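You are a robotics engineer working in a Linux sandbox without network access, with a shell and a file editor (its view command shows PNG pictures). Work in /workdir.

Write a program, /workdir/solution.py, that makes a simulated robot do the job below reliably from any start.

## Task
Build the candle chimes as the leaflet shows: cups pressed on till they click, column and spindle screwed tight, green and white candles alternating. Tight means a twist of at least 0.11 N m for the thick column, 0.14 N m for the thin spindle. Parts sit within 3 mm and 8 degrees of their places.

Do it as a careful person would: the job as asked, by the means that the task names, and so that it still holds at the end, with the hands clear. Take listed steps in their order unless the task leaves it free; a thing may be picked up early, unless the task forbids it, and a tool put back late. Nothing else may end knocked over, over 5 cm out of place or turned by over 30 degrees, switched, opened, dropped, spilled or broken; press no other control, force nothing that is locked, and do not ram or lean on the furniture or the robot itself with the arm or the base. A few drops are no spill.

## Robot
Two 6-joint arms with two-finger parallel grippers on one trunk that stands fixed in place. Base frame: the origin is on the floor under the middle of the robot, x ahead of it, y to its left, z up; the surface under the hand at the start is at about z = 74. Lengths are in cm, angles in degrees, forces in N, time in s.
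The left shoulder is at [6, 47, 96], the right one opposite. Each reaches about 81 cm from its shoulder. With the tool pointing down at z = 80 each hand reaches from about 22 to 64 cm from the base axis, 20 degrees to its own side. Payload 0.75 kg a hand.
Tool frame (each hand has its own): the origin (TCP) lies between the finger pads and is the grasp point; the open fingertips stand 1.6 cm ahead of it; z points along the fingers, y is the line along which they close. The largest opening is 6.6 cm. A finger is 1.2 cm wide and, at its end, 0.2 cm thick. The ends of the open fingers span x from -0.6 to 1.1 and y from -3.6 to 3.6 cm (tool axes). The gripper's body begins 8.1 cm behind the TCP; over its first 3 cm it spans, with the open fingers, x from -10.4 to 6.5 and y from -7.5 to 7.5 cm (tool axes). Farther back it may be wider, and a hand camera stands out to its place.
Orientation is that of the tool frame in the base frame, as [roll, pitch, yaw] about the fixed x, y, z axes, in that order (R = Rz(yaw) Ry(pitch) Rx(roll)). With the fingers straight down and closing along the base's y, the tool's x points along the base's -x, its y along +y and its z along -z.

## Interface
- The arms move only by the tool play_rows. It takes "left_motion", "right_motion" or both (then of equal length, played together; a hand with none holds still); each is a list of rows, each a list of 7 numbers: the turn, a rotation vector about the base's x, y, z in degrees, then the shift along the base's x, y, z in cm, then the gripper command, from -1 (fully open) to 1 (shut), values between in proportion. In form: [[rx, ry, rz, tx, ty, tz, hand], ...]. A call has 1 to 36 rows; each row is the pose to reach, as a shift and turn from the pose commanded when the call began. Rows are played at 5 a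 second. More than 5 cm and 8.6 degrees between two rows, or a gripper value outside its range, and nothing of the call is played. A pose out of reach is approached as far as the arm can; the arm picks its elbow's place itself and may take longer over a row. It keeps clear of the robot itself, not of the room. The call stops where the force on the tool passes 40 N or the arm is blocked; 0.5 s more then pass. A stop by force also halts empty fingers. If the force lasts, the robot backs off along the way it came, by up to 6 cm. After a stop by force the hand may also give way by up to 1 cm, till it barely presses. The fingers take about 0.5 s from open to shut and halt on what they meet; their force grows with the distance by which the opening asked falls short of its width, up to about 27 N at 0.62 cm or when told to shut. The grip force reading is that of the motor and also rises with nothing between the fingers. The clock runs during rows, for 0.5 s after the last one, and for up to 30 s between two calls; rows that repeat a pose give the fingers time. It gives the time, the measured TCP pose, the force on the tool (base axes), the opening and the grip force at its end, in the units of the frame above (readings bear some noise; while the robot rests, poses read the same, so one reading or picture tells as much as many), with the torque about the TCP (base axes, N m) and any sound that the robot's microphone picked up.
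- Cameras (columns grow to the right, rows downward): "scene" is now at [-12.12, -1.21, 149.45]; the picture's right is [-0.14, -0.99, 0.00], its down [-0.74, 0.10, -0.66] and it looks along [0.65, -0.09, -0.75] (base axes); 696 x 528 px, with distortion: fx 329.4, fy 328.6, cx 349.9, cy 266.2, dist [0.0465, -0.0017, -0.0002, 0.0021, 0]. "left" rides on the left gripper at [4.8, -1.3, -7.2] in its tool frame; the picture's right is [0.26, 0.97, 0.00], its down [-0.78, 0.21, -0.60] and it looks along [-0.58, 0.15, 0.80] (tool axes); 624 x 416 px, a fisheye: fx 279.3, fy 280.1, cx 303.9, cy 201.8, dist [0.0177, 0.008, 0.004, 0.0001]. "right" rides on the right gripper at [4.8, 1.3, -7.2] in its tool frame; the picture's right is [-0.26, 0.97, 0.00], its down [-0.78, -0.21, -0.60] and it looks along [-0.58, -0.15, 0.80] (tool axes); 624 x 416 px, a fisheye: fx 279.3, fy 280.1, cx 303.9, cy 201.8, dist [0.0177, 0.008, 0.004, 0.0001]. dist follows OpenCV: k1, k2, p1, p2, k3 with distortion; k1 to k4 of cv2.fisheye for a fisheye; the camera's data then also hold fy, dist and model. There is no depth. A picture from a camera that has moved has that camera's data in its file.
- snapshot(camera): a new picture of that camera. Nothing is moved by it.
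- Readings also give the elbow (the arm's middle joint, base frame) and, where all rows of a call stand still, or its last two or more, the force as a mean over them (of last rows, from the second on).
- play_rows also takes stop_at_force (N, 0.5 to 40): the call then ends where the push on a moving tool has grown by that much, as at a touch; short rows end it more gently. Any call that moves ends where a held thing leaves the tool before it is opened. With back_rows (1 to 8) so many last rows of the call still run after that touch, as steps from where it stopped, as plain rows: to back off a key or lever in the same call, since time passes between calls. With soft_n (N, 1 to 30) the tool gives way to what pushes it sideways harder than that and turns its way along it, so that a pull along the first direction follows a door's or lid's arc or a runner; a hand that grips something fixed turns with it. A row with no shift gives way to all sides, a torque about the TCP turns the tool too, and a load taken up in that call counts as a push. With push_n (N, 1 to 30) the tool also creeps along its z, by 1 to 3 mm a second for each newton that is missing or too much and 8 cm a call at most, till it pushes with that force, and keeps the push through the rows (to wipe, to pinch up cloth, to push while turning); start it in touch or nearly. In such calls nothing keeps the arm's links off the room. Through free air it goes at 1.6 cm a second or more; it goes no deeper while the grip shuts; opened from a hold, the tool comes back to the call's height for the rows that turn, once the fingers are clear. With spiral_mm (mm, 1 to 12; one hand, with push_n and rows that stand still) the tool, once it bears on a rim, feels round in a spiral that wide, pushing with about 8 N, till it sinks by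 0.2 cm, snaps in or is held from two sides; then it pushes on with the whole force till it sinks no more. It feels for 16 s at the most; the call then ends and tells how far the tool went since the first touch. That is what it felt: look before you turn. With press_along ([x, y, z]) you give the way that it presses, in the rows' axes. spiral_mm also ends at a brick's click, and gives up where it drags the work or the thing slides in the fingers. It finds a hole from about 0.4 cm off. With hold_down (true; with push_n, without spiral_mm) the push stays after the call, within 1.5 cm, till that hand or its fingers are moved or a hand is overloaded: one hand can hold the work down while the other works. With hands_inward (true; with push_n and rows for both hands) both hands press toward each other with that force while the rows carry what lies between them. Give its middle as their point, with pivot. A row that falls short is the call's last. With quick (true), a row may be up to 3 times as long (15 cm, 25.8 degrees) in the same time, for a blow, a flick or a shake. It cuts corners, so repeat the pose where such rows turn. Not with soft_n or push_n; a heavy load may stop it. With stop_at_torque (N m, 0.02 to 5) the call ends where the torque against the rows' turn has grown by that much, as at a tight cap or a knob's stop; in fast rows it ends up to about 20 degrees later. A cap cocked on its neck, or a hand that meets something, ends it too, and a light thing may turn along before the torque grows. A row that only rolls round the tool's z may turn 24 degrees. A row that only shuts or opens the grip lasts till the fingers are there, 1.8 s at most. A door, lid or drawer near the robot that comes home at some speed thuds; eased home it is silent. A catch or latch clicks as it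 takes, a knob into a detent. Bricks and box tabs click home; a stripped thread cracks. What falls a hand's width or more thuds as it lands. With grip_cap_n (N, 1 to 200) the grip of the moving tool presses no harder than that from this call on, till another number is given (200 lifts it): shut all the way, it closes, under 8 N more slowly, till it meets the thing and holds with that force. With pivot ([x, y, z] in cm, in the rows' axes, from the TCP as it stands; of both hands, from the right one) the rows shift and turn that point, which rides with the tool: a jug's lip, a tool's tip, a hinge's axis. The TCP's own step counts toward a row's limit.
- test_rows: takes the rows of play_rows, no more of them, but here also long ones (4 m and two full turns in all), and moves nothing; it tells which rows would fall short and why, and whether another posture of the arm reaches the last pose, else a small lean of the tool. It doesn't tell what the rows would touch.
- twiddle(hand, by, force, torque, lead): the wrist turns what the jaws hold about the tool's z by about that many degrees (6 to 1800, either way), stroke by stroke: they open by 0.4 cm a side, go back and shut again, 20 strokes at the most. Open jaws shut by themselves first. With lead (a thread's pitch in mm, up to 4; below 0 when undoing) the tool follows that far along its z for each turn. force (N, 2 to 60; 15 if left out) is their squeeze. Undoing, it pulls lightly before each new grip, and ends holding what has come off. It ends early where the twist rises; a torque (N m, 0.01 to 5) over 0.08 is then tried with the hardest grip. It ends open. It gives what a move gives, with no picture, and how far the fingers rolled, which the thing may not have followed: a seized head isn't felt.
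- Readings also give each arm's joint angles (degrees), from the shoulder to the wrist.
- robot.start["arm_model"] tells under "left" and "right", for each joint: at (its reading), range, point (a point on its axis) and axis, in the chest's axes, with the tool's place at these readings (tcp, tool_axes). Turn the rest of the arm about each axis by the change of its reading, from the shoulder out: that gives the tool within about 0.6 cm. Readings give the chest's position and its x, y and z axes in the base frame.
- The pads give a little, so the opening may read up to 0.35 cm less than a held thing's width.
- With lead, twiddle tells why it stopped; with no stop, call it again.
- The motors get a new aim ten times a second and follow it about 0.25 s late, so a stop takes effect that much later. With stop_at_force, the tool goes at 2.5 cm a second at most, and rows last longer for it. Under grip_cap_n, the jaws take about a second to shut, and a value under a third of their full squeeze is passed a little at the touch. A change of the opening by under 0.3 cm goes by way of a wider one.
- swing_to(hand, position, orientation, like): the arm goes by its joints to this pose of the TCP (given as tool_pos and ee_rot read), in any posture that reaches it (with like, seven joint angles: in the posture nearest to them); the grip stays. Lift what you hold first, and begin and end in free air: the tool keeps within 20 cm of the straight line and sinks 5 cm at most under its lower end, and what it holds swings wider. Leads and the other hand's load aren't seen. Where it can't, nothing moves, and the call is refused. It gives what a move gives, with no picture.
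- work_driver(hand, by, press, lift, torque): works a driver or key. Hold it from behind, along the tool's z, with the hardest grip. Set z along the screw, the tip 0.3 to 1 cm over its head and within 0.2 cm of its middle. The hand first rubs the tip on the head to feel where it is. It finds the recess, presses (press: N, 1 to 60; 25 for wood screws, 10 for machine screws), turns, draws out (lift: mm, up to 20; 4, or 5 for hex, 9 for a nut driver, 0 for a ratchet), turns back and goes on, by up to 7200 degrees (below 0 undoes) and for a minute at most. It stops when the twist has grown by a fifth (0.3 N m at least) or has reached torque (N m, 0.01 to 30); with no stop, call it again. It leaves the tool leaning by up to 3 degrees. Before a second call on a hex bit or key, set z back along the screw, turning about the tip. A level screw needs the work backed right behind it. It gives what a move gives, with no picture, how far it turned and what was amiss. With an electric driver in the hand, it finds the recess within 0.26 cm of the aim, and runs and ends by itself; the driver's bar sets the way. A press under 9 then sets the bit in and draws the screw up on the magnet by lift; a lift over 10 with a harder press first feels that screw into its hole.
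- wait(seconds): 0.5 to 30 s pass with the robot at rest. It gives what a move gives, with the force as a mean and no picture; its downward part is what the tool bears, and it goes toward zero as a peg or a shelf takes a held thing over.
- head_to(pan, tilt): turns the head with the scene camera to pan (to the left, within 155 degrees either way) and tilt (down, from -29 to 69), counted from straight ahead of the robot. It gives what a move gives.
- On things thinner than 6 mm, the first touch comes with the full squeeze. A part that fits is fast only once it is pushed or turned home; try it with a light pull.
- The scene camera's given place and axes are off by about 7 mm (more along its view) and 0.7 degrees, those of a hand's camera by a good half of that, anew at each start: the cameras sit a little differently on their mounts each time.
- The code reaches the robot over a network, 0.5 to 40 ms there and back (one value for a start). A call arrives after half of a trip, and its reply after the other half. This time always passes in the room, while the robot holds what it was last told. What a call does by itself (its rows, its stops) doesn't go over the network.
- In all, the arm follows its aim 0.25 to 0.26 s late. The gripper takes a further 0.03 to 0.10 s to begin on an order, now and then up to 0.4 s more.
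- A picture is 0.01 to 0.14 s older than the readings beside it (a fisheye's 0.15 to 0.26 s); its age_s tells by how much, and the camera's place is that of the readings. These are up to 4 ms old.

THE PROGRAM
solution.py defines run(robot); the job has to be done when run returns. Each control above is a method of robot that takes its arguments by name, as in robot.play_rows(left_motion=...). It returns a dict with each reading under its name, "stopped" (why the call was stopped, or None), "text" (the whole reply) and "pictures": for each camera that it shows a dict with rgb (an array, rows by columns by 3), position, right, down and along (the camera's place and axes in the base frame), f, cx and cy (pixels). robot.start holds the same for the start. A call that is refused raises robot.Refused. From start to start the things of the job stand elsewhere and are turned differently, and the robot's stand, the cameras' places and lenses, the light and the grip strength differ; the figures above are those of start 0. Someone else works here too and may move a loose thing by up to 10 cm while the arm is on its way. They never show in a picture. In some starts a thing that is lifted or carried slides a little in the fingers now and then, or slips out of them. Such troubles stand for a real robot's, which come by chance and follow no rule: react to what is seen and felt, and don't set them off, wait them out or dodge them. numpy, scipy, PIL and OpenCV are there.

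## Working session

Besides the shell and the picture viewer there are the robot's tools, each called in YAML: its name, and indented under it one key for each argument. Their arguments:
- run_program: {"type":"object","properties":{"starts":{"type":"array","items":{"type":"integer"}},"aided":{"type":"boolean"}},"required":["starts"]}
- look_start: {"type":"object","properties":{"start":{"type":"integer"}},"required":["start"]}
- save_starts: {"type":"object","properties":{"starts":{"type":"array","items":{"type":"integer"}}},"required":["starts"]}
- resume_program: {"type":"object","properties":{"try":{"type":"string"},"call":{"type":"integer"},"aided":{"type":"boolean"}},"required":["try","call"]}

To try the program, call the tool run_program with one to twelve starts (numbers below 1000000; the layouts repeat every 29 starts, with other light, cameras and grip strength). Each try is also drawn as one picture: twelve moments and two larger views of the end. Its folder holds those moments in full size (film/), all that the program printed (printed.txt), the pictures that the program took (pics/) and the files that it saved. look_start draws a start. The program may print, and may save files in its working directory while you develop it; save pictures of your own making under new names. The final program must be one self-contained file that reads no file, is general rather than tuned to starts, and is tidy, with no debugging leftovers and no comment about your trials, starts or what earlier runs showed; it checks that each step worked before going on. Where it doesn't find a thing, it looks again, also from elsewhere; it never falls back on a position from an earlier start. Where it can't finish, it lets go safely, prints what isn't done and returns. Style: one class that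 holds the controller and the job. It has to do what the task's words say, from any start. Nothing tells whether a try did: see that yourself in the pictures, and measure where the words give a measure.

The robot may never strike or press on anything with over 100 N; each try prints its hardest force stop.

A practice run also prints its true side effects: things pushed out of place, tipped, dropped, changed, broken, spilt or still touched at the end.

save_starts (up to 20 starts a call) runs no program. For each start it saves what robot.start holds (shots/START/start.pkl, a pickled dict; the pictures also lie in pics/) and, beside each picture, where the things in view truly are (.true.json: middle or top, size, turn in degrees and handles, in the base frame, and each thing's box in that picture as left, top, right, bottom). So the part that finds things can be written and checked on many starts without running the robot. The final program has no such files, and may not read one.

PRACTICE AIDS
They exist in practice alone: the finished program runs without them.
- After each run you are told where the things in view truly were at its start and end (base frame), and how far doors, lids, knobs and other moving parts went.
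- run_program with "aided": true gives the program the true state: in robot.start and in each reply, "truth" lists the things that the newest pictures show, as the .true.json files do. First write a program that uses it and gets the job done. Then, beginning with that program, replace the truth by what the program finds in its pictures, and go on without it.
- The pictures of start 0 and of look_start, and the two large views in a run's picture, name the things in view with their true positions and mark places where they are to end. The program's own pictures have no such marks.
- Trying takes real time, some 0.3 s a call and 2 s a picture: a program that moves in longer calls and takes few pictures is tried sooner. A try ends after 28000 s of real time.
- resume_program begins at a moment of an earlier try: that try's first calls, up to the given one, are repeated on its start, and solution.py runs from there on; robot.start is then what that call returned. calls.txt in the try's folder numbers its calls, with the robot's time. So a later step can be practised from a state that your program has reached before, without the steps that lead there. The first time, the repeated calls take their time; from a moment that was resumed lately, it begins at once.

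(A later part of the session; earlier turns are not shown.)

```bash
cd /workdir; cat src/e_find.py
```

```text
    # ---- Finding things ----

    def lose(self, thing):
        self.attach(thing, None, self.where(thing), np.zeros(6))
        thing.found, thing.sure, thing.tight, thing.seat = False, False, False, None

    def attitudes(self, thing, step):
        """The yaws and rolls that a loose thing may have; once the work is under way it may lie."""
        may_lie = self.surveyed and thing.entry and thing.parent is None
        return [(yaw, roll) for roll in (stable_rolls(thing.shape) if may_lie else [0])
                for yaw in range(0, 360 if roll % 180 else max(thing.period, 1), step)]

    def sight(self, view):
        """Looks for the missing things in those parts of a picture that nothing known explains."""
        def cover(solid, place):
            return 1 - cv2.dilate(silhouette(view, solid, place), np.ones((3, 3)))

        def strayed(place, sort):
            return self.surveyed * min(0.3, np.linalg.norm((place - wanted[sort].local)[:2, 3]) / 100)

        def is_bell(place):
            spread = np.diag([0.5, 0.5, 0.1, 0.7, 0.7, 0.15]) ** 2
            fit = fit_shape(view, SHAPES["bell"], place, spread, self.screens(view))
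            return fit and fit.score > 0.27 and fit.edges.share > 0.4 and is_steel(view, fit)

        sorts = {(thing.kind, thing.material): thing for thing in self.kit
                 if not thing.found and (self.surveyed or thing.kind not in ("candle", "striker"))}
        if not sorts:
            return
        seen = ((MAP_POINTS[..., :2] > self.table[0] - [10 * (self.table[0, 0] < 25), 0])
                & (MAP_POINTS[..., :2] < self.table[1])).all(2) * cover(SHAPES["plate"], np.eye(4))
        for solid, place in self.screens(view):
            seen = seen * cover(solid, place)
        maps = table_maps(view, seen)
        seen = maps["seen"]
        hits = [(0, place, sort) for sort, thing in sorts.items() for place in sightings(
            view, thing.shape, maps[thing.material], seen, self.attitudes(thing, 12))]
        # Any shadow looks like steel on the map, so a hand's camera has to make out a bell's outline too.
        hits = [hit for hit in hits if hit[2][0] != "bell" or not view.arm or is_bell(hit[1])]
        while True:
            wanted = {(thing.kind, thing.material): thing for thing in self.kit if not thing.found}
            hits = [(*overlap(view, SHAPES[sort[0]], place, maps[sort[1]], seen, 3), sort)
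                    for _, place, sort in hits if sort in wanted]
            hits = [(match, place, sort) for match, place, sort in hits if match > 0.5 and not any(
                kind == sort[0] and np.linalg.norm(carry(place, SHAPES[kind].middle) - spot) < 2
                for kind, spot in self.mirages)]
            if not hits:
                return
            match, place, sort = max(hits, key=lambda hit: (hit[0] > 0.6, hit[0] - strayed(*hit[1:])))
            if match < 0.6:
                return
            self.note(view, wanted[sort], place)
            seen = seen * cover(SHAPES[sort[0]], place)
            if wanted[sort].holds and not self.surveyed:
                self.stock(view, wanted[sort], maps["green"])
                for thing in self.things:
                    seen = seen * cover(thing.shape, self.where(thing))

    def is_over_foot(self, point):
        return np.linalg.norm(point[:2] - self.middle(self.foot)[:2]) < FOOT_RADIUS

    def lies_on_foot(self, thing):
        return thing is not self.foot and not thing.parent and self.is_over_foot(self.middle(thing))

    def rummage(self, view, thing):
        """Looks for a lost part on the foot, where only edges that nothing else explains give it away."""
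        others, unexplained = self.screens(view), np.ones(view.rgb.shape, np.float32)
        for item in self.things:
            edges = outline(view, item.shape, self.where(item), self.screens(view, item))
            for pixel, normal in zip(edges.pixels, edges.normals) if edges else ():
                ends = np.int32(pixel + np.outer([-4, 4], normal[::-1] * [1, -1]) + 0.5)
                cv2.polylines(unexplained, [ends], False, 0, 3)
        view = SimpleNamespace(**{**vars(view), "slopes": {}, "mask": unexplained})
        spread = np.diag([5, 5, 7, 0.6, 0.6, 0.1]) ** 2
        spots = filter(self.is_over_foot, MAP_POINTS[::10, ::10].reshape(-1, 3))
        fits = [fit_shape(view, thing.shape, raised(resting(thing.shape, spot, *attitude), FOOT_TOP), spread, others, 1)
                for spot, attitude in itertools.product(spots, self.attitudes(thing, 24))]
        merit, place = max((((fit.score - 0.15) * fit.edges.share ** 0.5, fit.pose) for fit in fits if fit),
                           key=lambda pair: pair[0], default=(0, None))
        if merit > 0.18:
            self.note(view, thing, place)

    def note(self, view, thing, place):
        """Enters a newly sighted thing, whose place is as uncertain as the camera's."""
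        def seen_at(errors):
            camera = self.camera_pose(view, errors)
            ray = camera[:3, :3] @ carry(inverse(view.pose), middle)
            return pose(camera[:3, 3] + ray * (middle[2] - camera[2, 3]) / ray[2])

        if self.riders(thing):
            change = turn_of(thing.local @ inverse(place))[2]
            place = place @ spin(EZ, thing.period * round(change / thing.period) if thing.period else change)
        middle, propped = carry(place, thing.shape.middle), thing.kind == "bar" or lean(place) > 1
        self.attach(thing, None, raised(place, 0.5 * (thing.kind == "bar")),
                    [8 * propped, 8 * propped, 6 * (propped or thing.period > 0), 0.5, 0.5, 0.01 + 0.5 * propped])
        self.tie(thing, self.sensitivity(seen_at, view.slots, middle))
        thing.found, thing.sighted = True, middle

    def stock(self, view, holder, green):
        """Expects a part in each socket of a holder, the green ones where the picture is greenest."""
        kind, offsets = holder.holds
        places = [self.where(holder) @ pose((x, 0, 0.5)) for x in offsets]
        places.sort(key=lambda place: -(green * silhouette(view, SHAPES[kind], place)).sum())
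        parts = sorted((thing for thing in self.kit if thing.kind == kind), key=lambda thing: thing.material)
        for thing, place in zip(parts, places):
            self.attach(thing, holder, place, [1, 1, 6 * (thing.period > 0), 0.1, 0.1, 0.04])
            thing.found, thing.sighted = True, self.middle(thing)

    def examine(self, view, thing):
        """Tries all attitudes that a thing may have and keeps the one that explains most edges."""
        def merit(fit, place):
            extent = (fit.weight / max(other.weight for other, _ in fits)) ** (1 if thing.parent else 0.5)
            turn = np.linalg.norm(turn_of(place @ inverse(now))) / fit.edges.share
            return ((fit.score - 0.3) * extent - 0.003 * fit.surprise - 0.03 * (lean(place) > 30)
                    - turn / (2500 if thing.sure or thing.parent else 9000))

        now = self.where(thing)
        if thing.parent in self.arms:
            pinch = self.where(thing.parent) @ pose(PINCH)
            axes = [EY, thing.local[:3, 2]] if thing.kind == "bar" else [EY]
            places = [pinch @ spin(axis, turn) @ inverse(pinch) @ now
                      for axis in axes for turn in range(-80, 81, 16)]
        elif thing.parent or self.riders(thing):
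            places = [now @ spin(EZ, turn - thing.period / 2) for turn in range(0, thing.period, 9)]
        else:
            height = max(FOOT_TOP * self.lies_on_foot(thing),
                         (lowest_point(thing.shape, now) - TABLE) * (thing.kind == "bar"))
            places = [raised(resting(thing.shape, self.middle(thing), *attitude), height)
                      for attitude in self.attitudes(thing, 10)]
        if len(places) < 2:
            return
        solid, others = self.with_riders(view, thing)
        fits = [(self.match(view, thing, solid, place, others, 1), place) for place in [now, *places]]
        fits = [(fit, place) for fit, place in fits if fit and fit.good]
        best = max(fits, key=lambda pair: merit(*pair), default=None)
        if best and merit(*best) > 0:
            thing.local = inverse(self.where(thing.parent)) @ best[1]

    def observe(self, arm, reach=24, target=None):
        """Looks with a hand's camera and brings what is near up to date; names what it has seen."""
        def distance(thing):
            return np.linalg.norm(self.middle(thing) - view.pose[:3, 3])

        def rank(thing):
            doubt = 1 + 2 * (thing is not self.foot) + 2 * (thing.turned or not thing.sure)
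            return doubt * distance(thing) / thing.shape.radius

        view = self.look(arm)
        view.seen = [thing for thing in sorted(self.things, key=rank)
                     if distance(thing) < reach + thing.shape.radius and self.check(
                         view, thing, thing is target or distance(thing) < 26 + 2 * thing.shape.radius)]
        if not self.surveyed:
            self.sight(view)
        return view

    def check(self, view, thing, close):
        """Tells whether a view shows a thing where it should be; a plain view settles any doubt."""
        solid, others = self.with_riders(view, thing)
        edges = outline(view, solid, self.where(thing), others)
        enough = 0.25 if thing.seat else 0.6
        plain = close and edges is not None and edges.share > enough
        if not edges or not (thing.sure or plain or thing is self.foot):
            return False
        if thing.turned or not thing.sure:
            self.examine(view, thing)
        fit = self.track(view, thing)
        if not fit or not fit.good:
            if plain and thing.seat and thing.parent.period:
                self.loosen(thing.parent, [0, 0, 1.5, 0, 0, 0])
            elif plain and not thing.seat and thing.parent not in self.arms:
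                thing.sure = False
            return False
        plain = plain and fit.edges.share > enough / 2 and lowest_point(thing.shape, fit.pose) > TABLE - 0.8
        if plain and thing.kind == "candle":
            plain = fit.score > 0.44
            if plain and not thing.seat:
                thing.material = wax_colour(view, fit) or thing.material
        elif plain and thing.kind == "bell" and not thing.parent:
            others = self.cloud(*[item for item in self.things if item is not thing]) - self.middle(thing)
            plain = is_steel(view, fit) and np.linalg.norm(others, axis=1).min(initial=9) > 1.2
        thing.sure = thing.sure or plain
        if plain and not thing.parent:
            self.ground(thing)
        thing.turned = thing.turned and fit.edges.share < 0.25
        return True

    def viewpoint(self, arm, point, turns, heights=(88, 93, 99)):
        """What it costs an arm to see a point well with its camera, and the pose for that."""
        offset, points, options = point - arm.shoulder[:3, 3], self.obstacles(), []
        for back, height, turn in itertools.product((6, 12, 20, 30), heights, turns):
            yaw = heading(offset) + turn
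            tool = downward((*(point - back * spin(EZ, yaw)[:3, 0])[:2], height), yaw, 15 * (back > 10))
            if self.clearance(arm, tool, FULL_OPENING, points) > 2.5 and tool[0, 3] < 56 and tool[1, 3] > -54:
                distance = np.linalg.norm(carry(tool, arm.mount[:3, 3]) - point)
                cost = self.strain(arm, tool) + distance / 8 + (distance > 28) + abs(turn) / 200
                options.append((cost + 0.3 * (arm.parked > 0), arm, tool))
        return min(options, key=lambda option: option[0], default=(np.inf, arm, None))

    def visit(self, point, turns=(0, -60, 60, -120, 120), target=None):
        """Looks at a point with the free hand that gets the best view of it."""
        heights = (84, 88, 93, 99) if target and self.surveyed else (88, 93, 99)
        cost, arm, tool = min((self.viewpoint(arm, point, turns, heights)
                               for arm in self.arms if not self.load(arm)), key=lambda way: way[0])
        if cost == np.inf:
            return None
        arm.opening = FULL_OPENING
        self.travel(arm, tool)
        return self.observe(arm, 38, target)

    def search_views(self, thing):
        """Views in which to look for a thing: where it was, from the head, then all over the table."""
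        if self.surveyed:
            yield self.visit(self.middle(thing))
        for arm in self.arms:
            self.park(arm, 49)
        yield self.look()
        for turn in (0, -70, 70) if self.surveyed and thing.entry else ():
            if view := self.visit(self.middle(self.foot), (turn,), self.foot):
                self.rummage(view, thing)
                yield view
        for x, turns in ((24, (-120, 120)), (44, (-60, 60)), (62, (0,))):
            for y in (0, 20, 40, -20, -40, -58):
                yield self.visit(np.array([x, y, TABLE]), turns)

    def suppose(self, thing):
        """A part that was lost over a free seat or socket is first looked for in there."""
        sockets = [self.new_seat(holder.holds[0], holder, (x, 0, 0.5))
                   for holder in self.things if holder.holds for x in holder.holds[1]]
        for seat in self.seats + sockets:
            local = self.offset(thing, seat)
            taken = any(np.linalg.norm(self.offset(item, seat)[:3, 3]) < 1
                        for item in self.things if item.kind == seat.kind)
            if self.suits(thing, seat) and np.linalg.norm(local[:2, 3]) < 1.5 and not taken:
                self.attach(thing, seat.parent, self.where(seat) @ spin(EZ, heading(local[:2, 0])),
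                            [2, 2, 8 * (thing.period > 0), 0.1, 0.1, 0.3])
                thing.found, thing.sighted = True, np.zeros(3)
                thing.seat = None if seat.parent.holds or thing.kind == "cup" else seat

    def find(self, thing):
        """Looks for a thing, from more and more places, until a hand has seen it closely."""
        views, last_place, self.mirages = filter(None, self.search_views(thing)), self.where(thing), []
        if self.surveyed and not thing.found:
            self.suppose(thing)
        while not thing.sure:
            if thing.found:
                for turns in ((0, -60, 60, -120, 120), (-35, 35, -95, 95)):
                    if not thing.sure:
                        self.visit(self.middle(thing), turns, thing)
                if not thing.sure:
                    self.mirages.append((thing.kind, thing.sighted))
                    self.lose(thing)
                    thing.local = last_place
            else:
                view = next(views, None)
                if view is None:
                    raise LookupError(f"{thing.name} is nowhere to be seen")
                self.sight(view)

    def find_all(self):
        """Makes sure of everything, beginning near the hand that is out."""
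        while doubtful := [thing for thing in self.kit if not thing.sure and thing.kind != "rest"]:
            hand = self.where(min(self.arms, key=lambda arm: arm.parked))[:3, 3]
            self.find(min(doubtful, key=lambda thing: (
                (thing not in self.things) * (1 + thing.found), np.linalg.norm(self.middle(thing) - hand))))

    def survey(self):
        """Finds everything on the table and calibrates the arms on it."""
        for arm in self.arms:
            self.park(arm, 49)
        view = self.look()
        self.table = table_top(table_maps(view, 1)["bare"])
        self.sight(view)
        if not self.foot.found:
            self.find(self.foot)
        for arm in sorted(self.arms, key=lambda arm: arm.side * self.middle(self.foot)[1]):
            for turns in ((0,), (30, 60), (-30, -60)):
                cost, _, tool = self.viewpoint(arm, self.middle(self.foot), turns)
                if cost < np.inf:
                    self.travel(arm, tool)
                    view = self.observe(arm, 40)
            self.track_fingers(view)
        self.find_all()
        self.surveyed = True
        return True
```

```bash
cd /workdir; sed -n 1,140p src/a_head.py
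```

```text
"""Builds the candle chimes with two arms.

Every part has a shape model that is fitted to the edges in the pictures. One Kalman filter holds
the poses of the parts together with the errors of the arms and cameras, so each look also
calibrates the robot. Lengths are in cm and angles in degrees; a pose is a 4 x 4 matrix.
"""
import itertools
from types import SimpleNamespace

import cv2
import numpy as np

TABLE = 74.0
EX, EY, EZ = np.eye(3)

# The arms.
UPPER_ARM, FOREARM, HAND = np.array([5.95, 0.0, 30.0]), 30.0, 19.975
JOINT_LOW = np.array([-120.0, -60.0, 26.0, -100.0, 12.0, -168.0])
JOINT_HIGH = np.array([120.0, 68.0, 160.0, 100.0, 121.0, 168.0])
FULL_OPENING, PINCH, WRIST_FRICTION = 6.6, np.array([0.3, 0.0, 1.2]), 0.06
# Sections of a finger in tool axes: z, least and greatest x, least and greatest y from its pad.
FINGER = np.array([[-8.1, -1.7, 2.0, 0.7, 2.5], [-6.2, -1.7, 1.95, 0.7, 2.53],
                   [-5.4, -1.65, 2.77, 0.62, 2.51], [-4.75, -1.6, 2.68, 0.57, 2.51],
                   [-4.0, -1.55, 1.95, 0.51, 2.44], [-0.85, -0.92, 1.32, 0.22, 1.08],
                   [1.48, -0.16, 0.83, 0.0, 0.12]])
# Opposite corners of boxes round the rail, camera, motor, bracket and wrist, in tool axes.
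BODY = np.array([[[-1.9, -7.5, -10.4], [1.9, 7.5, -7.4]], [[2.0, -2.6, -9.6], [6.5, 2.6, -7.0]],
                 [[-3.8, -2.3, -14.0], [2.8, 2.3, -9.0]], [[-10.6, -2.4, -13.8], [-3.8, 2.4, -9.8]],
                 [[-4.0, -4.0, -24.0], [4.0, 4.0, -13.3]]])
PLATE_EDGE, PLATE_TOP = 18.3, 83.3

# The chimes.
FOOT_RADIUS, FOOT_TOP, PEG_RADIUS, PIN_RADIUS, EYELET_RADIUS = 8.0, 0.78, 5.22, 4.5, 6.83
BAR_LEAD, TIGHT = 3, 0.24
ALL_ROUND = range(0, 360, 15)


def handle(height, width, yaws=ALL_ROUND, offset=0.0, penalty=0.0, roll=0):
    """A place for the fingertips on a part: how high, how far along its x, and from which sides.

    One with a roll serves when the part has tumbled over by so much about its x axis.
    """
    return SimpleNamespace(**locals())


def part(material, count=1, period=0, handles=(), entry=0.0, push=0.2, tilt=55, torque=0.0, holds=()):
    """A kind of thing.

    It looks the same after a turn by period (0: it is round). It meets its seat entry cm above
    home, is aimed push cm below it with the hand tilted by tilt at most, and is screwed on with
    torque. A holder has sockets for another kind at the places along its x that holds lists.
    """
    return SimpleNamespace(**locals())


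PARTS = {
    "foot": part("brass", period=90, handles=[handle(1.45, 0.53)]),
    "cup": part("brass", 4, entry=0.8, push=0.9, tilt=20, handles=[
        handle(1.5, 2.0), handle(1.9, 2.8, penalty=4.0, roll=180)]),
    "column": part("brass", entry=0.8, push=0.0, tilt=0, torque=0.11, handles=[
        handle(2.8, 2.05), handle(6.3, 0.55, penalty=6.0)]),
    "bar": part("brass", period=180, entry=1.4, handles=[
        handle(0.05, 1.77, (0, 180)), *[handle(0.05, 1.77, (0, 180), x, 1.0) for x in (-2, 2)],
        *[handle(0.7, 0.53, ALL_ROUND, x, 5.0) for x in (-PIN_RADIUS, PIN_RADIUS)],
        *[handle(0.29, 0.55, (0, 180), x, roll=roll) for x in (-1, 1) for roll in (-90, 90)]]),
    "spindle": part("brass", entry=0.8, push=0.0, tilt=0, torque=0.14, handles=[
        handle(0.55, 2.05), handle(6.6, 0.48, penalty=4.0)]),
    "bell": part("steel", 2, entry=1.2, handles=[
        handle(0.03, 3.25), handle(1.1, 3.25, penalty=3.0, roll=180)]),
    "candle": part("wax", 4, handles=[handle(4.6, 1.08)], entry=1.5, push=0.1),
    "wheel": part("brass", period=180, handles=[handle(1.8, 1.7)], entry=2.2),
    "striker": part("striker", 2, period=180, entry=6.15, push=0.0, handles=[
        handle(7.1, 0.46, (0, 180)), handle(7.0, 2.4, (90, 270), penalty=9.0)]),
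    "rack": part("wood", period=180, holds=("candle", (-7.5, -2.5, 2.5, 7.5))),
    "block": part("wood", period=180, holds=("striker", (-3.05, 3.05))),
    "rest": part("wood", period=180),
}


def unit(v):
    return v / np.maximum(np.linalg.norm(v, axis=-1, keepdims=True), 1e-9)


def pose(shift=(0, 0, 0), turn=(0, 0, 0)):
    """The pose with this origin and this rotation vector."""
    matrix = np.eye(4)
    matrix[:3, :3] = cv2.Rodrigues(np.radians(np.asarray(turn, float)))[0]
    matrix[:3, 3] = shift
    return matrix


def spin(axis, angle):
    return pose(turn=axis * angle)


def turn_of(matrix):
    return np.degrees(cv2.Rodrigues(matrix[:3, :3].copy())[0].ravel())


def inverse(matrix):
    result = np.eye(4)
    result[:3, :3] = matrix[:3, :3].T
    result[:3, 3] = -matrix[:3, 3] @ matrix[:3, :3]
    return result


def carry(matrix, points):
    return points @ matrix[:3, :3].T + matrix[:3, 3]


def nudged(matrix, twist):
    """Turns a pose about its own origin by twist[:3] and shifts it by twist[3:]."""
    result = pose(turn=twist[:3]) @ matrix
    result[:3, 3] = matrix[:3, 3] + twist[3:]
    return result


def twist_between(start, end):
    return np.r_[turn_of(end @ inverse(start)), end[:3, 3] - start[:3, 3]]


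def lever(offset):
    """Turns a twist about a point into the same twist about another, so far from it."""
    matrix = np.eye(6)
    matrix[3:, :3] = np.radians(np.cross(np.eye(3), offset).T)
    return matrix


def raised(matrix, height):
    return pose(EZ * height) @ matrix


def heading(vector):
    return np.degrees(np.arctan2(vector[1], vector[0]))


def lean(matrix):
    return np.degrees(np.arccos(np.clip(matrix[2, 2], -1, 1)))
```

```bash
cd /workdir; sed -n 395,648p src/a_head.py
```

```text
            result[near] = (enter < leave).any(1)
    return result


def outline(view, solid, place, others=()):
    """The edges of a shape that show in a view, or None if too few do."""
    sight = carry(inverse(place), view.pose[:3, 3]) - solid.points
    front_a, front_b = (solid.face_a * sight).sum(1) > 0, (solid.face_b * sight).sum(1) > 0
    index = np.flatnonzero((front_a != front_b) | (solid.crease & front_a))
    index = index[~hidden(view, carry(place, solid.points[index]), [(solid, place)])]
    total = len(index)
    index = index[in_frame(view, carry(place, solid.points[index]))]
    index = index[~hidden(view, carry(place, solid.points[index]), others)]
    if len(index) < 8:
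        return None
    points, rim = solid.points[index], (front_a != front_b)[index]
    pixels = project(view, carry(place, points))
    tangent = (project(view, carry(place, points + 0.1 * solid.along[index])) - pixels) * 10
    outward = project(view, carry(place, points + 0.02 * (solid.face_a + solid.face_b)[index]))
    normals = unit(tangent)[:, ::-1] * [1, -1]
    normals *= np.where(((outward - pixels) * normals).sum(1) < 0, -1, 1)[:, None]
    weights = np.minimum(np.linalg.norm(tangent, axis=1), 8) * np.where(rim, 0.2, 0.1)
    return SimpleNamespace(points=points, pixels=pixels, normals=normals, weights=weights,
                           rim=rim, share=len(index) / total)


def sample(image, pixels):
    return cv2.remap(image, np.float32(pixels), None, cv2.INTER_LINEAR)


def slopes(view, pixels, normals, blur):
    """How fast the colour changes across and along an edge, for rows of pixels."""
    if blur not in view.slopes:
        mix = np.float32([[0.3, 0.59, 0.11], [0.4, 0.4, -0.8], [0.8, -0.8, 0]])
        smooth = cv2.GaussianBlur(cv2.transform(np.float32(view.rgb), mix), (0, 0), 0.6 * blur)
        view.slopes[blur] = [cv2.Sobel(smooth, -1, x, 1 - x, scale=blur ** 0.7 / 8) * view.mask for x in (1, 0)]
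    by_x, by_y = (sample(image, pixels) for image in view.slopes[blur])
    x, y = np.float32(normals.T[:, :, None, None])
    return (np.sqrt(np.einsum("ijk,ijk->ij", slope, slope))
            for slope in (by_x * x + by_y * y, by_x * y - by_y * x))


def pixel_motion(view, points, place):
    """The pixels of a shape's points, and how they move with each of the six parts of a twist."""
    world = carry(place, points)
    pixels = project(view, world)
    by_shift = np.stack([project(view, world + 1e-3 * e) - pixels for e in np.eye(3)], 2) * 1e3
    by_turn = np.radians(np.cross((world - place[:3, 3])[:, None], by_shift))
    return pixels, np.concatenate([by_turn, by_shift], 2)


def likely_twists(view, edges, place, spread, count):
    """Tries a grid over the twists that the covariance allows; gives the best and its pitch."""
    pick = np.searchsorted(np.cumsum(edges.weights), np.linspace(0, edges.weights.sum(), 102)[1:-1])
    pixels, motion = pixel_motion(view, edges.points[pick], place)
    normals = edges.normals[pick]
    root = np.linalg.cholesky(spread + 1e-9 * np.eye(6))
    _, sizes, ways = np.linalg.svd(np.einsum("ni,nij->nj", normals, motion) @ root / 10, False)
    if sizes[0] < 0.9:
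        return [np.zeros(6)], 1.5
    pitch = 1.5
    while np.prod(2 * np.floor(3 * sizes / pitch) + 1) > 5000:
        pitch *= 1.1
    grid = np.meshgrid(*[np.arange(-n, n + 1) * pitch / max(size, 1e-6)
                         for n, size in zip(np.floor(3 * sizes / pitch), sizes)])
    grid = np.stack(grid, -1).reshape(-1, 6)
    grid = grid[(grid ** 2).sum(1) < 12]
    twists = grid @ ways @ root.T
    moved = pixels[:, None] + (motion @ twists.T).transpose(0, 2, 1)
    across, along = slopes(view, moved, normals, 2 if pitch < 2.5 else 4)
    score = ((across ** 2 - along ** 2) / (across ** 2 + along ** 2 + 40)).mean(0)
    score -= 0.004 * (grid ** 2).sum(1)
    best = []
    while len(best) < count and score.max() > (best[0][0] - 0.08 if best else -1):
        k = score.argmax()
        best.append((score[k], twists[k]))
        score[np.linalg.norm((grid - grid[k]) * sizes, axis=1) < 2.1 * pitch] = -9
    return [twist for _, twist in best], pitch


def nearest_edges(view, pixels, normals, width, room, contrast):
    """For each point of an outline, how far the nearest edge in the picture is, and how clear."""
    steps = np.arange(-int(2.5 * width) - 2, int(2.5 * width) + 3)
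    across, along = slopes(view, pixels[:, None] + normals[:, None] * steps[:, None], normals, 1)
    before, peak, after = across[:, :-2], across[:, 1:-1], across[:, 2:]
    bend = np.minimum(before - 2 * peak + after, -1e-6)
    offset = steps[1:-1] + np.clip(0.5 * (before - after) / bend, -0.5, 0.5)
    strength = np.maximum(peak - along[:, 1:-1], 0)
    clear = strength ** 2 / (strength ** 2 + contrast ** 2) * (peak >= before) * (peak > after)
    clear *= (offset > room[0][:, None]) & (offset < room[1][:, None])
    best = np.argmax(clear * (1 + 0.15 * np.log1p(strength)) * np.exp(-(offset / width) ** 2 / 2), 1)
    rows = np.arange(len(pixels))
    return offset[rows, best], clear[rows, best]


def refine(view, solid, place, spread, others, twist, widths):
    """Pulls a shape onto the picture's edges, from a first twist and with narrowing reach."""
    for step, width in enumerate(widths):
        if step % 3 == 0:
            edges = outline(view, solid, nudged(place, twist), others)
            if edges is None:
                return None
            normals, tangents = np.float32(edges.normals), np.float32(edges.normals[:, ::-1] * [1, -1])
            apart, aside = (way @ np.float32(edges.pixels.T) for way in (normals, tangents))
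            apart, aside = apart - np.diag(apart)[:, None], aside - np.diag(aside)[:, None]
            beside = (abs(aside) < 3) & (abs(normals @ normals.T) > 0.85)
            inner = np.where(beside & (apart < -0.7), apart, -99).max(1)
            outer = np.where(beside & (apart > 0.7), apart, 99).min(1)
            weights = edges.weights * np.where(np.minimum(-inner, outer) < 2.8, 0.4 * (outer > 20), 1)
        pixels, motion = pixel_motion(view, edges.points, nudged(place, twist))
        slack = 2 * max(0, width - 1.5)
        offset, clear = nearest_edges(view, pixels, edges.normals, width,
                                      (inner / 2 - slack, outer / 2 + slack), solid.contrast)
        rows = np.einsum("ni,nij->nj", edges.normals, motion)
        wanted = offset + rows @ twist
        for _ in range(3):
            trust = weights * clear / (1 + ((wanted - rows @ twist) / (0.6 * width)) ** 2)
            trust *= 2.0 / width ** 2
            information, pull = rows.T @ (rows * trust[:, None]), rows.T @ (trust * wanted)
            twist = np.linalg.solve(np.eye(6) + spread @ information, spread @ pull)
    matched = weights @ (clear * (abs(wanted - rows @ twist) < 1.2))
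    return SimpleNamespace(twist=twist, pose=nudged(place, twist), information=information,
                           pull=pull, score=matched / (weights.sum() + 1), weight=weights.sum(),
                           edges=edges, moved=abs(rows @ twist).mean(),
                           surprise=twist @ np.linalg.solve(spread + 1e-9 * np.eye(6), twist))


def fit_shape(view, solid, place, spread, others=(), tries=3):
    """The best fit of a shape near a pose whose error has this covariance; None if out of sight."""
    edges = outline(view, solid, place, others)
    if edges is None:
        return None
    twists, pitch = likely_twists(view, edges, place, spread, tries)
    widths = np.geomspace(1.5 * pitch, 1.2, 6 if pitch < 2.5 else 9)
    fits = [refine(view, solid, place, spread, others, twist, widths) for twist in twists]
    return max(filter(None, fits), key=lambda fit: fit.score - 0.003 * fit.surprise, default=None)


def wax_colour(view, fit):
    """Whether a fitted candle is green or white; None if it looks like something else."""
    points = fit.edges.points[fit.edges.rim] * [0.5, 0.5, 0.85] + 0.2 * EZ
    red, green, blue = np.median(sample(view.rgb, project(view, carry(fit.pose, points))[None])[0], 0)
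    if green > 1.1 * red and blue < 0.72 * green:
        return "green"
    return "white" if blue > max(0.42 * red, 0.6 * green, 38) else None


def is_steel(view, fit):
    """Whether a fitted bell is as grey all over as the picture is on the whole."""
    def blueness(colours):
        return (colours[..., 2] + 3.0) / (colours[..., :2].max(-1) + 3.0)

    points = np.concatenate([EZ + (fit.edges.points[fit.edges.rim] - EZ) * k for k in (0.2, 0.4, 0.6, 0.8)])
    inside, whole = sample(view.rgb, project(view, carry(fit.pose, points))[None]), view.rgb[::8, ::8]
    return np.percentile(blueness(inside), 12) > 0.78 * np.median(blueness(whole[whole[..., 1] > 25]))


MAP_ORIGIN, MAP_SCALE, MAP_SIZE = np.array([14.0, -78.0]), 4, (284, 568)
MAP_POINTS = np.dstack([*np.meshgrid(*(MAP_ORIGIN[k] + np.arange(MAP_SIZE[k]) / MAP_SCALE for k in (0, 1))),
                        np.full(MAP_SIZE[::-1], TABLE)])


def ramp(values, low, high):
    return np.float32(np.clip((values - low) / (high - low), 0, 1))


def table_maps(view, seen):
    """The picture laid flat on the table, as maps of how strongly each material shows."""
    points = MAP_POINTS.reshape(-1, 3)
    seen = seen * in_frame(view, points).reshape(MAP_SIZE[::-1])
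    smooth = cv2.GaussianBlur(np.float32(view.rgb) + 2, (0, 0), 1.0 if view.fisheye else 0.3)
    flat = sample(smooth, project(view, points).reshape(*seen.shape, 2)) + 0.01
    middle = np.r_[flat[(seen > 0.5) & (abs(MAP_POINTS - [42, -5, TABLE]) < [18, 48, 1]).all(2)], [[1, 1, 1]]]
    middle = middle[middle[:, 2] > 0.65 * np.percentile(middle[:, 2], 90)]
    red, green, blue = np.moveaxis(flat / np.median(middle, 0), 2, 0)
    around = cv2.medianBlur(np.uint8(np.clip(green, 0, 2) * 120), 35) / 120 + 0.01
    warm, leaf = ramp(blue / red, 0.88, 0.55), ramp(green / red, 1.1, 1.3)
    pale = ramp(np.minimum(red - 0.5, blue), 0.3, 0.45)
    uneven = cv2.morphologyEx(ramp(abs(green / around - 1), 0.06, 0.2), cv2.MORPH_CLOSE, np.ones((5, 5)))
    paper = (green > 1.33) & (warm < 0.3) & (seen > 0.5) & (MAP_POINTS[..., 0] > 50)
    paper = cv2.morphologyEx(np.uint8(paper), cv2.MORPH_OPEN, np.ones((11, 11)))
    seen = np.float32(seen)
    if paper.sum() > 60 * MAP_SCALE ** 2:
        leaflet = cv2.convexHull(cv2.findNonZero(paper))
        cv2.polylines(cv2.fillConvexPoly(seen, leaflet, 0), [leaflet], True, 0, 5)
    return dict(seen=seen, bare=(green > 0.62) & (warm < 0.3), green=leaf, striker=np.maximum(warm, leaf),
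                brass=warm * (1 - 0.5 * pale), wood=warm * ramp(blue / red, 0.1, 0.4),
                white=ramp(red / around, 1.08, 1.3) * (1 - warm), steel=uneven * (1 - 2 * np.maximum(warm, leaf)))


def table_top(bare):
    """The least and greatest x and y of the table, from a map of where it is bare."""
    def extent(profile, places):
        return places[np.convolve(profile > 0.5, np.ones(17), "same") > 16][[0, -1]] + [-1, 1]

    xs, ys = MAP_POINTS[0, :, 0], MAP_POINTS[:, 0, 1]
    depth = extent(bare[abs(ys + 5) < 50].mean(0) * (xs > 22), xs)
    return np.c_[depth, extent(bare[:, abs(xs - depth[0] - 4) < 3].mean(1), ys)]


def silhouette(view, solid, place, corner=(0, 0), size=MAP_SIZE):
    """The part of the table that a shape hides, in a window of the maps."""
    eye, corners = view.pose[:3, 3], carry(place, solid.corners)
    stretch = (eye[2] - TABLE) / np.maximum(eye[2] - corners[..., 2:], 0.2)
    cells = (eye[:2] + (corners - eye)[..., :2] * stretch - MAP_ORIGIN) * MAP_SCALE - corner
    mask = np.zeros((size[1] * 3, size[0] * 3), np.float32)
    for piece in np.int32(cells * 3 + 1.5):
        cv2.fillConvexPoly(mask, cv2.convexHull(piece), 1)
    return cv2.resize(mask, size, interpolation=cv2.INTER_AREA)


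def lowest_point(solid, place):
    return carry(place, solid.corners)[..., 2].min()


def resting(solid, spot, yaw=0, roll=0):
    """The pose of a shape that lies on the table with its middle over a spot."""
    turn = spin(EZ, yaw) @ spin(EX, roll)
    x, y = spot[:2] - carry(turn, solid.middle)[:2]
    return pose((x, y, TABLE - lowest_point(solid, turn))) @ turn


def overlap(view, solid, place, material, seen, reach):
    """Slides a silhouette over a map by up to reach cells; gives its best match and that pose."""
    half = int(1.5 * solid.radius * MAP_SCALE) + 8
    middle = on_level(view, project(view, carry(place, solid.middle[None])), TABLE)[0, :2]
    cell = np.clip(np.round((middle - MAP_ORIGIN) * MAP_SCALE), 0, np.subtract(MAP_SIZE, 1))
    inside = silhouette(view, solid, place, cell - half, (2 * half + 1,) * 2)
    around = cv2.dilate(np.float32(inside > 0.2), cv2.getStructuringElement(cv2.MORPH_ELLIPSE, (13, 13)))
    material, seen = (cv2.getRectSubPix(image, (2 * (half + reach) + 1,) * 2, cell.tolist())
                      for image in (material, seen))
    shared, shown, found = (cv2.matchTemplate(image, mask, cv2.TM_CCORR) for image, mask in (
        (material * seen, inside), (seen, inside ** 2), (material ** 2 * seen, around)))
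    whole = (inside ** 2).sum() + 1
    match = 2 * shared / (shown + found + 0.25 * (whole - shown)) * (shown > 0.35 * whole)
    _, best, _, at = cv2.minMaxLoc(match)
    shrink = 1 - (carry(place, solid.middle)[2] - TABLE) / (view.pose[2, 3] - TABLE)
    return best, pose([*np.subtract(at, reach) / MAP_SCALE * shrink, 0]) @ place


def sightings(view, solid, material, seen, attitudes):
    """For each patch of a material, the pose of a shape that explains it best."""
    spread = max(0.6, 0.4 * solid.radius) * MAP_SCALE
    density = cv2.GaussianBlur(material * seen, (0, 0), spread)
    peaks = (density > 0.1) & (density == cv2.dilate(density, np.ones((7, 7))))
    result = []
    for cell in cv2.connectedComponentsWithStats(np.uint8(peaks))[3][1:]:
        spot = cell / MAP_SCALE + MAP_ORIGIN
        if not view.fisheye or np.linalg.norm(spot - view.pose[:2, 3]) < 1.8 * (view.pose[2, 3] - TABLE):
            match, place = max((overlap(view, solid, resting(solid, spot, *attitude), material, seen,
                                        int(2 * spread)) for attitude in attitudes), key=lambda pair: pair[0])
            if match > 0.4:
                result.append(place)
    return result
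```

```bash
cd /workdir; cat src/b_filter.py; cat dev/off.py
```

```text
class ChimesBuilder:
    """The robot's picture of the table, the control of its arms, and the steps of the leaflet."""

    def __init__(self, robot):
        self.robot = robot
        self.reading = robot.start
        self.errors = np.zeros(0)
        self.covariance = np.zeros((0, 0))
        self.head_slots = self.new_slots([0.6] * 3 + [0.7] * 3)
        self.arms = [self.new_arm("left", -1), self.new_arm("right", 1)]
        self.kit = [self.new_thing(kind, k) for kind in PARTS for k in range(PARTS[kind].count)]
        self.foot = self.kit[0]
        self.seats = []
        self.clicks = 0
        self.mirages = []
        self.surveyed = False
        self.table = None
        self.work_place = None

    # ---- The filter: errors of arms and cameras, poses of things ----

    def new_slots(self, deviations):
        first = len(self.errors)
        slots = np.arange(first, first + len(deviations))
        self.errors = np.pad(self.errors, (0, len(slots)))
        self.covariance = np.pad(self.covariance, (0, len(slots)))
        self.covariance[slots, slots] = np.square(deviations)
        return slots

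    def forget(self, slots, deviations):
        self.covariance[slots, :] = self.covariance[:, slots] = 0
        self.covariance[slots, slots] = np.square(deviations)

    def new_arm(self, name, side):
        shoulder = np.add(self.reading["chest position"], self.reading["arm_model"][name]["point"][1])
        arm = SimpleNamespace(name=name, side=side, shoulder=pose(shoulder), aim=None,
                              in_step=False, opening=FULL_OPENING, parked=0, trail=np.zeros((2, 6)))
        # Errors of the joints' zeros, their sag under load, the arm's stand, the camera's mount,
        # and a remainder at the tool that fades as the arm moves on.
        arm.deviations = np.r_[1.5, 0.7, 1.0, 3.0, 3.0, 3.0, 0, 0.04, 0.08, 0, 0.3, 0,
                               [0.4] * 3, [0.5] * 3, [0.3] * 3, [0.35] * 3, [0.15] * 3, [0.06] * 3]
        arm.slots = self.new_slots(arm.deviations)
        arm.mount = pose((4.81, 1.27 * side, -7.22))
        picture = self.robot.start["pictures"][name]
        arm.mount[:3, :3] = (inverse(self.read_pose(arm)) @ self.given_pose(picture))[:3, :3]
        return arm

    def new_thing(self, kind, number):
        """A thing is found once it has been sighted, and sure once a hand has seen it closely."""
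        thing = SimpleNamespace(name=f"{kind} {number + 1}", kind=kind, **vars(PARTS[kind]),
                                shape=SHAPES[kind], slots=self.new_slots(np.zeros(6)), parent=None,
                                local=np.eye(4), found=False, sure=False, turned=False, seat=None,
                                tight=False, relays=0, misses=0)
        if kind == "candle":
            thing.material = ("green", "white")[number % 2]
        return thing

    @staticmethod
    def lineage(thing):
        """A thing and all the things that it rides on."""
        while hasattr(thing, "kind"):
            yield thing
            thing = thing.parent

    def riders(self, item):
        return [thing for thing in self.kit if thing.parent is item]

    @property
    def things(self):
        """The things whose places are known."""
        return [thing for thing in self.kit if all(item.found for item in self.lineage(thing))]

    def attach(self, thing, parent, place, deviations):
        """From now on the thing rides on this arm or thing (None: the table) at this pose."""
        thing.parent, thing.local = parent, inverse(self.where(parent)) @ place
        self.forget(thing.slots, deviations)

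    def tie(self, thing, link):
        """A thing's pose was derived from other estimates and shares their errors."""
        self.covariance[thing.slots, :] += link @ self.covariance
        self.covariance[:, thing.slots] += self.covariance @ link.T

    def loosen(self, thing, deviations):
        """Makes a thing's pose less certain; a held thing turns about the fingertips."""
        ways = lever(thing.local[:3, 3] - PINCH) if thing.parent in self.arms else np.eye(6)
        self.covariance[np.ix_(thing.slots, thing.slots)] += ways * np.square(deviations) @ ways.T

    def read_pose(self, arm):
        roll, pitch, yaw = self.reading[arm.name + "_ee_rot"]
        return pose(self.reading[arm.name + "_tool_pos"], EZ * yaw) @ spin(EY, pitch) @ spin(EX, roll)

    def opening(self, arm):
        return self.reading[arm.name + "_opening"]

    def read_joints(self, arm):
        return solve_joints(arm.side, inverse(arm.shoulder) @ self.read_pose(arm))

    @staticmethod
    def given_pose(picture):
        axes = np.array([picture["right"], picture["down"], picture["along"]], float).T
        return pose(picture["position"], turn_of(axes))

    def tool_pose(self, arm, joints, errors=None):
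        """Where the tool truly is when the motors read these angles."""
        zeros, sag, stand, _, rest = (self.errors[arm.slots] if errors is None else errors).reshape(5, 6)
        tool = link_poses(arm.side, joints + zeros + sag * weight_torques(joints))[-1]
        return nudged(nudged(arm.shoulder, stand) @ tool, rest)

    def joints_for(self, arm, tool):
        """What the motors read when the tool truly is at this pose."""
        zeros, sag, stand, _, rest = self.errors[arm.slots].reshape(5, 6)
        joints = solve_joints(arm.side, inverse(nudged(arm.shoulder, stand)) @ nudged(tool, -rest))
        return joints - zeros - sag * weight_torques(joints - zeros)

    def where(self, item):
        """The true pose of a thing, of a seat or of an arm's tool."""
        if item is None:
            return np.eye(4)
        if hasattr(item, "side"):
            return self.tool_pose(item, self.read_joints(item))
        return self.where(item.parent) @ item.local

    def middle(self, thing):
        return carry(self.where(thing), thing.shape.middle)

    def is_lying(self, thing):
        return lean(self.where(thing)) > 30

    def cloud(self, *things):
        return np.concatenate([np.zeros((0, 3))]
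                              + [carry(self.where(thing), thing.shape.cloud) for thing in things])

    def camera_pose(self, view, errors):
        if view.arm is None:
            return nudged(view.given, errors)
        return self.tool_pose(view.arm, view.joints, errors) @ nudged(view.arm.mount, errors[18:24])

    def sensitivity(self, function, slots, point):
        """How the twist about a point that rides on function(errors) follows each slot."""
        result = np.zeros((6, len(self.errors)))
        now = function(self.errors[slots])
        for slot, step in zip(slots, 0.02 * np.eye(len(slots))):
            change = function(self.errors[slots] + step) @ inverse(now)
            result[:, slot] = np.r_[turn_of(change), carry(change, point) - point] / 0.02
        return result

    def dependence(self, item, point):
        """How the twist about a point that rides on a thing or tool follows each slot."""
        if item is None:
            return np.zeros((6, len(self.errors)))
        if hasattr(item, "side"):
            joints = self.read_joints(item)
            return self.sensitivity(lambda e: self.tool_pose(item, joints, e), item.slots, point)
        base = self.where(item.parent)
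        own = self.sensitivity(lambda e: base @ nudged(item.local, e), item.slots, point)
        return own + self.dependence(item.parent, point)

    def look(self, arm=None):
        """A new picture from an arm's camera, or from the head's."""
        name = arm.name if arm else "scene"
        return self.view_of(self.robot.snapshot(camera=name)["pictures"][name], arm)

    def view_of(self, picture, arm):
        view = SimpleNamespace(
            arm=arm, rgb=picture["rgb"], given=self.given_pose(picture), slopes={}, mask=1,
            focal=np.array([picture["f"], picture["fy"]]), fisheye=picture["model"] == "fisheye",
            centre=np.array([picture["cx"], picture["cy"]]), dist=np.array(picture["dist"], float),
            slots=arm.slots if arm else self.head_slots, joints=arm and self.read_joints(arm))
        view.pose = self.camera_pose(view, self.errors[view.slots])
        return view

    def fingers(self, arm, margin=0.0):
        result = []
        for kind, side in (("finger", 0.5), ("thumb", -0.5)):
            solid = SimpleNamespace(**vars(SHAPES[kind]))
            solid.slices = solid.slices + np.float32([0, 0, 0, margin])
            solid.crease = np.zeros_like(solid.crease)
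            result.append((solid, self.where(arm) @ pose(EY * side * self.opening(arm))))
        return result

    def screens(self, view, *but):
        """Everything that may hide something in a view."""
        solids = [(thing.shape, self.where(thing)) for thing in self.things if thing not in but]
        return solids + (self.fingers(view.arm, 0.11) if view.arm else [])

    def with_riders(self, view, thing):
        """A thing's shape together with the parts on it that show how it is turned, and what hides it."""
        riders = [item for item in self.riders(thing) if item.seat and thing.period]
        solids = [placed(item.shape, item.local) for item in riders]
        solid = shape(placed(thing.shape, np.eye(4)), *solids) if riders else thing.shape
        return solid, self.screens(view, thing, *riders)

    def match(self, view, item, solid, place, others, tries=3):
        """Fits a shape that rides on a thing or tool, within what the filter holds possible."""
        point = place[:3, 3]
        link = self.dependence(item, point) - self.sensitivity(
            lambda e: self.camera_pose(view, e), view.slots, point)
        middle = carry(place, solid.middle)
        sight = middle - view.pose[:3, 3]
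        noise = np.diag([0.25 ** 2] * 3 + [0.01 ** 2 + 0.001 ** 2 * sight @ sight] * 3)
        noise[3:, 3:] += np.outer(sight, sight) * (sight @ sight) * (0.001 / solid.radius) ** 2
        noise = lever(point - middle) @ noise @ lever(point - middle).T
        roughness = 25 if getattr(item, "material", "") == "wood" else 1
        spread = link @ self.covariance @ link.T + roughness * noise
        fit = fit_shape(view, solid, place, spread, others, tries)
        if fit:
            fit.link, fit.spread = link, spread
            far_fetched = fit.moved > 3 and fit.edges.share < 0.3
            fit.good = fit.score > 0.35 + 0.17 * far_fetched and fit.surprise < 30
            if fit.good and solid is SHAPES["candle"] and (fit.score < 0.6 or item.parent not in self.arms):
                fit.good = wax_colour(view, fit) is not None
        return fit

    def correct(self, link, spread, information, pull):
        """The filter's update by a measurement of a twist that follows the slots as link says."""
        gain = self.covariance @ link.T @ np.linalg.inv(np.eye(6) + information @ spread)
        self.errors += gain @ pull
        self.covariance -= gain @ information @ link @ self.covariance
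        self.covariance = (self.covariance + self.covariance.T) / 2
        for thing in self.kit:
            thing.local = nudged(thing.local, self.errors[thing.slots])
            self.errors[thing.slots] = 0

    def learn(self, view, fit):
        """Corrects all estimates by a fit, if it is a good one."""
        if fit and fit.good:
            self.correct(fit.link, fit.spread, fit.information, fit.pull)
            view.pose = self.camera_pose(view, self.errors[view.slots])
        return fit

    def ground(self, thing):
        """A loose thing that seems to reach into the table rests on it."""
        for _ in range(3):
            point = min(carry(self.where(thing), thing.shape.corners).reshape(-1, 3), key=lambda p: p[2])
            if point[2] < TABLE - 0.03:
                link, information = self.dependence(thing, point), np.diag([0, 0, 0, 0, 0, 1000.0])
                self.correct(link, link @ self.covariance @ link.T, information,
                             information[5] * (TABLE - point[2]))

    def track(self, view, thing):
        """Fits a thing where it should be, and a held one also where it may have slid to."""
        solid, others = self.with_riders(view, thing)
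        arguments = view, thing, solid, self.where(thing), others
        fit = self.match(*arguments)
        if fit and thing.parent in self.arms:
            firm = self.covariance.copy()
            self.unsettle(thing, 0.5)
            slid = self.match(*arguments)
            gain = slid and (slid.score - 0.25) * min(1, slid.weight / fit.weight) - (fit.score - 0.25)
            if slid and slid.good and (gain > 0.06 or gain > 0 and not fit.good):
                fit = slid
            else:
                self.covariance = firm
        return self.learn(view, fit)

    def track_fingers(self, view):
        for k in (0, 1):
            pair = self.fingers(view.arm)
            self.learn(view, self.match(view, view.arm, *pair[k], [pair[1 - k]]))
"""offline: load per-picture state"""
import sys,pickle,glob; sys.path.insert(0,'/workdir/dev')
from main import *
from mont import mont,crop
np.set_printoptions(precision=2,suppress=True,linewidth=200)
def load(path,cls=ChimesBuilder):
    st,pic,arm,truth=pickle.load(open(path,'rb'))
    s=cls.__new__(cls); s.__dict__.update(pickle.loads(st)); s.covariance=np.float64(s.covariance)
    for t in s.kit: t.shape=SHAPES[t.kind]; vars(t).update({k:v for k,v in vars(PARTS[t.kind]).items() if k!='material'})
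    pic['rgb']=cv2.imdecode(pic['rgb'],1); a=next((a for a in s.arms if a.name==arm),None)
    return s,s.view_of(pic,a),truth
def ck(run,n,cls=ChimesBuilder):
    s=cls.__new__(cls); s.__dict__.update(pickle.load(open(f'/workdir/runs/{run}/ck_{n}.pkl','rb')))
    for t in s.kit: t.shape=SHAPES[t.kind]; vars(t).update({k:v for k,v in vars(PARTS[t.kind]).items() if k!='material'})
    return s
def get(s,name): return next(t for t in s.kit if t.name.startswith(name))
```

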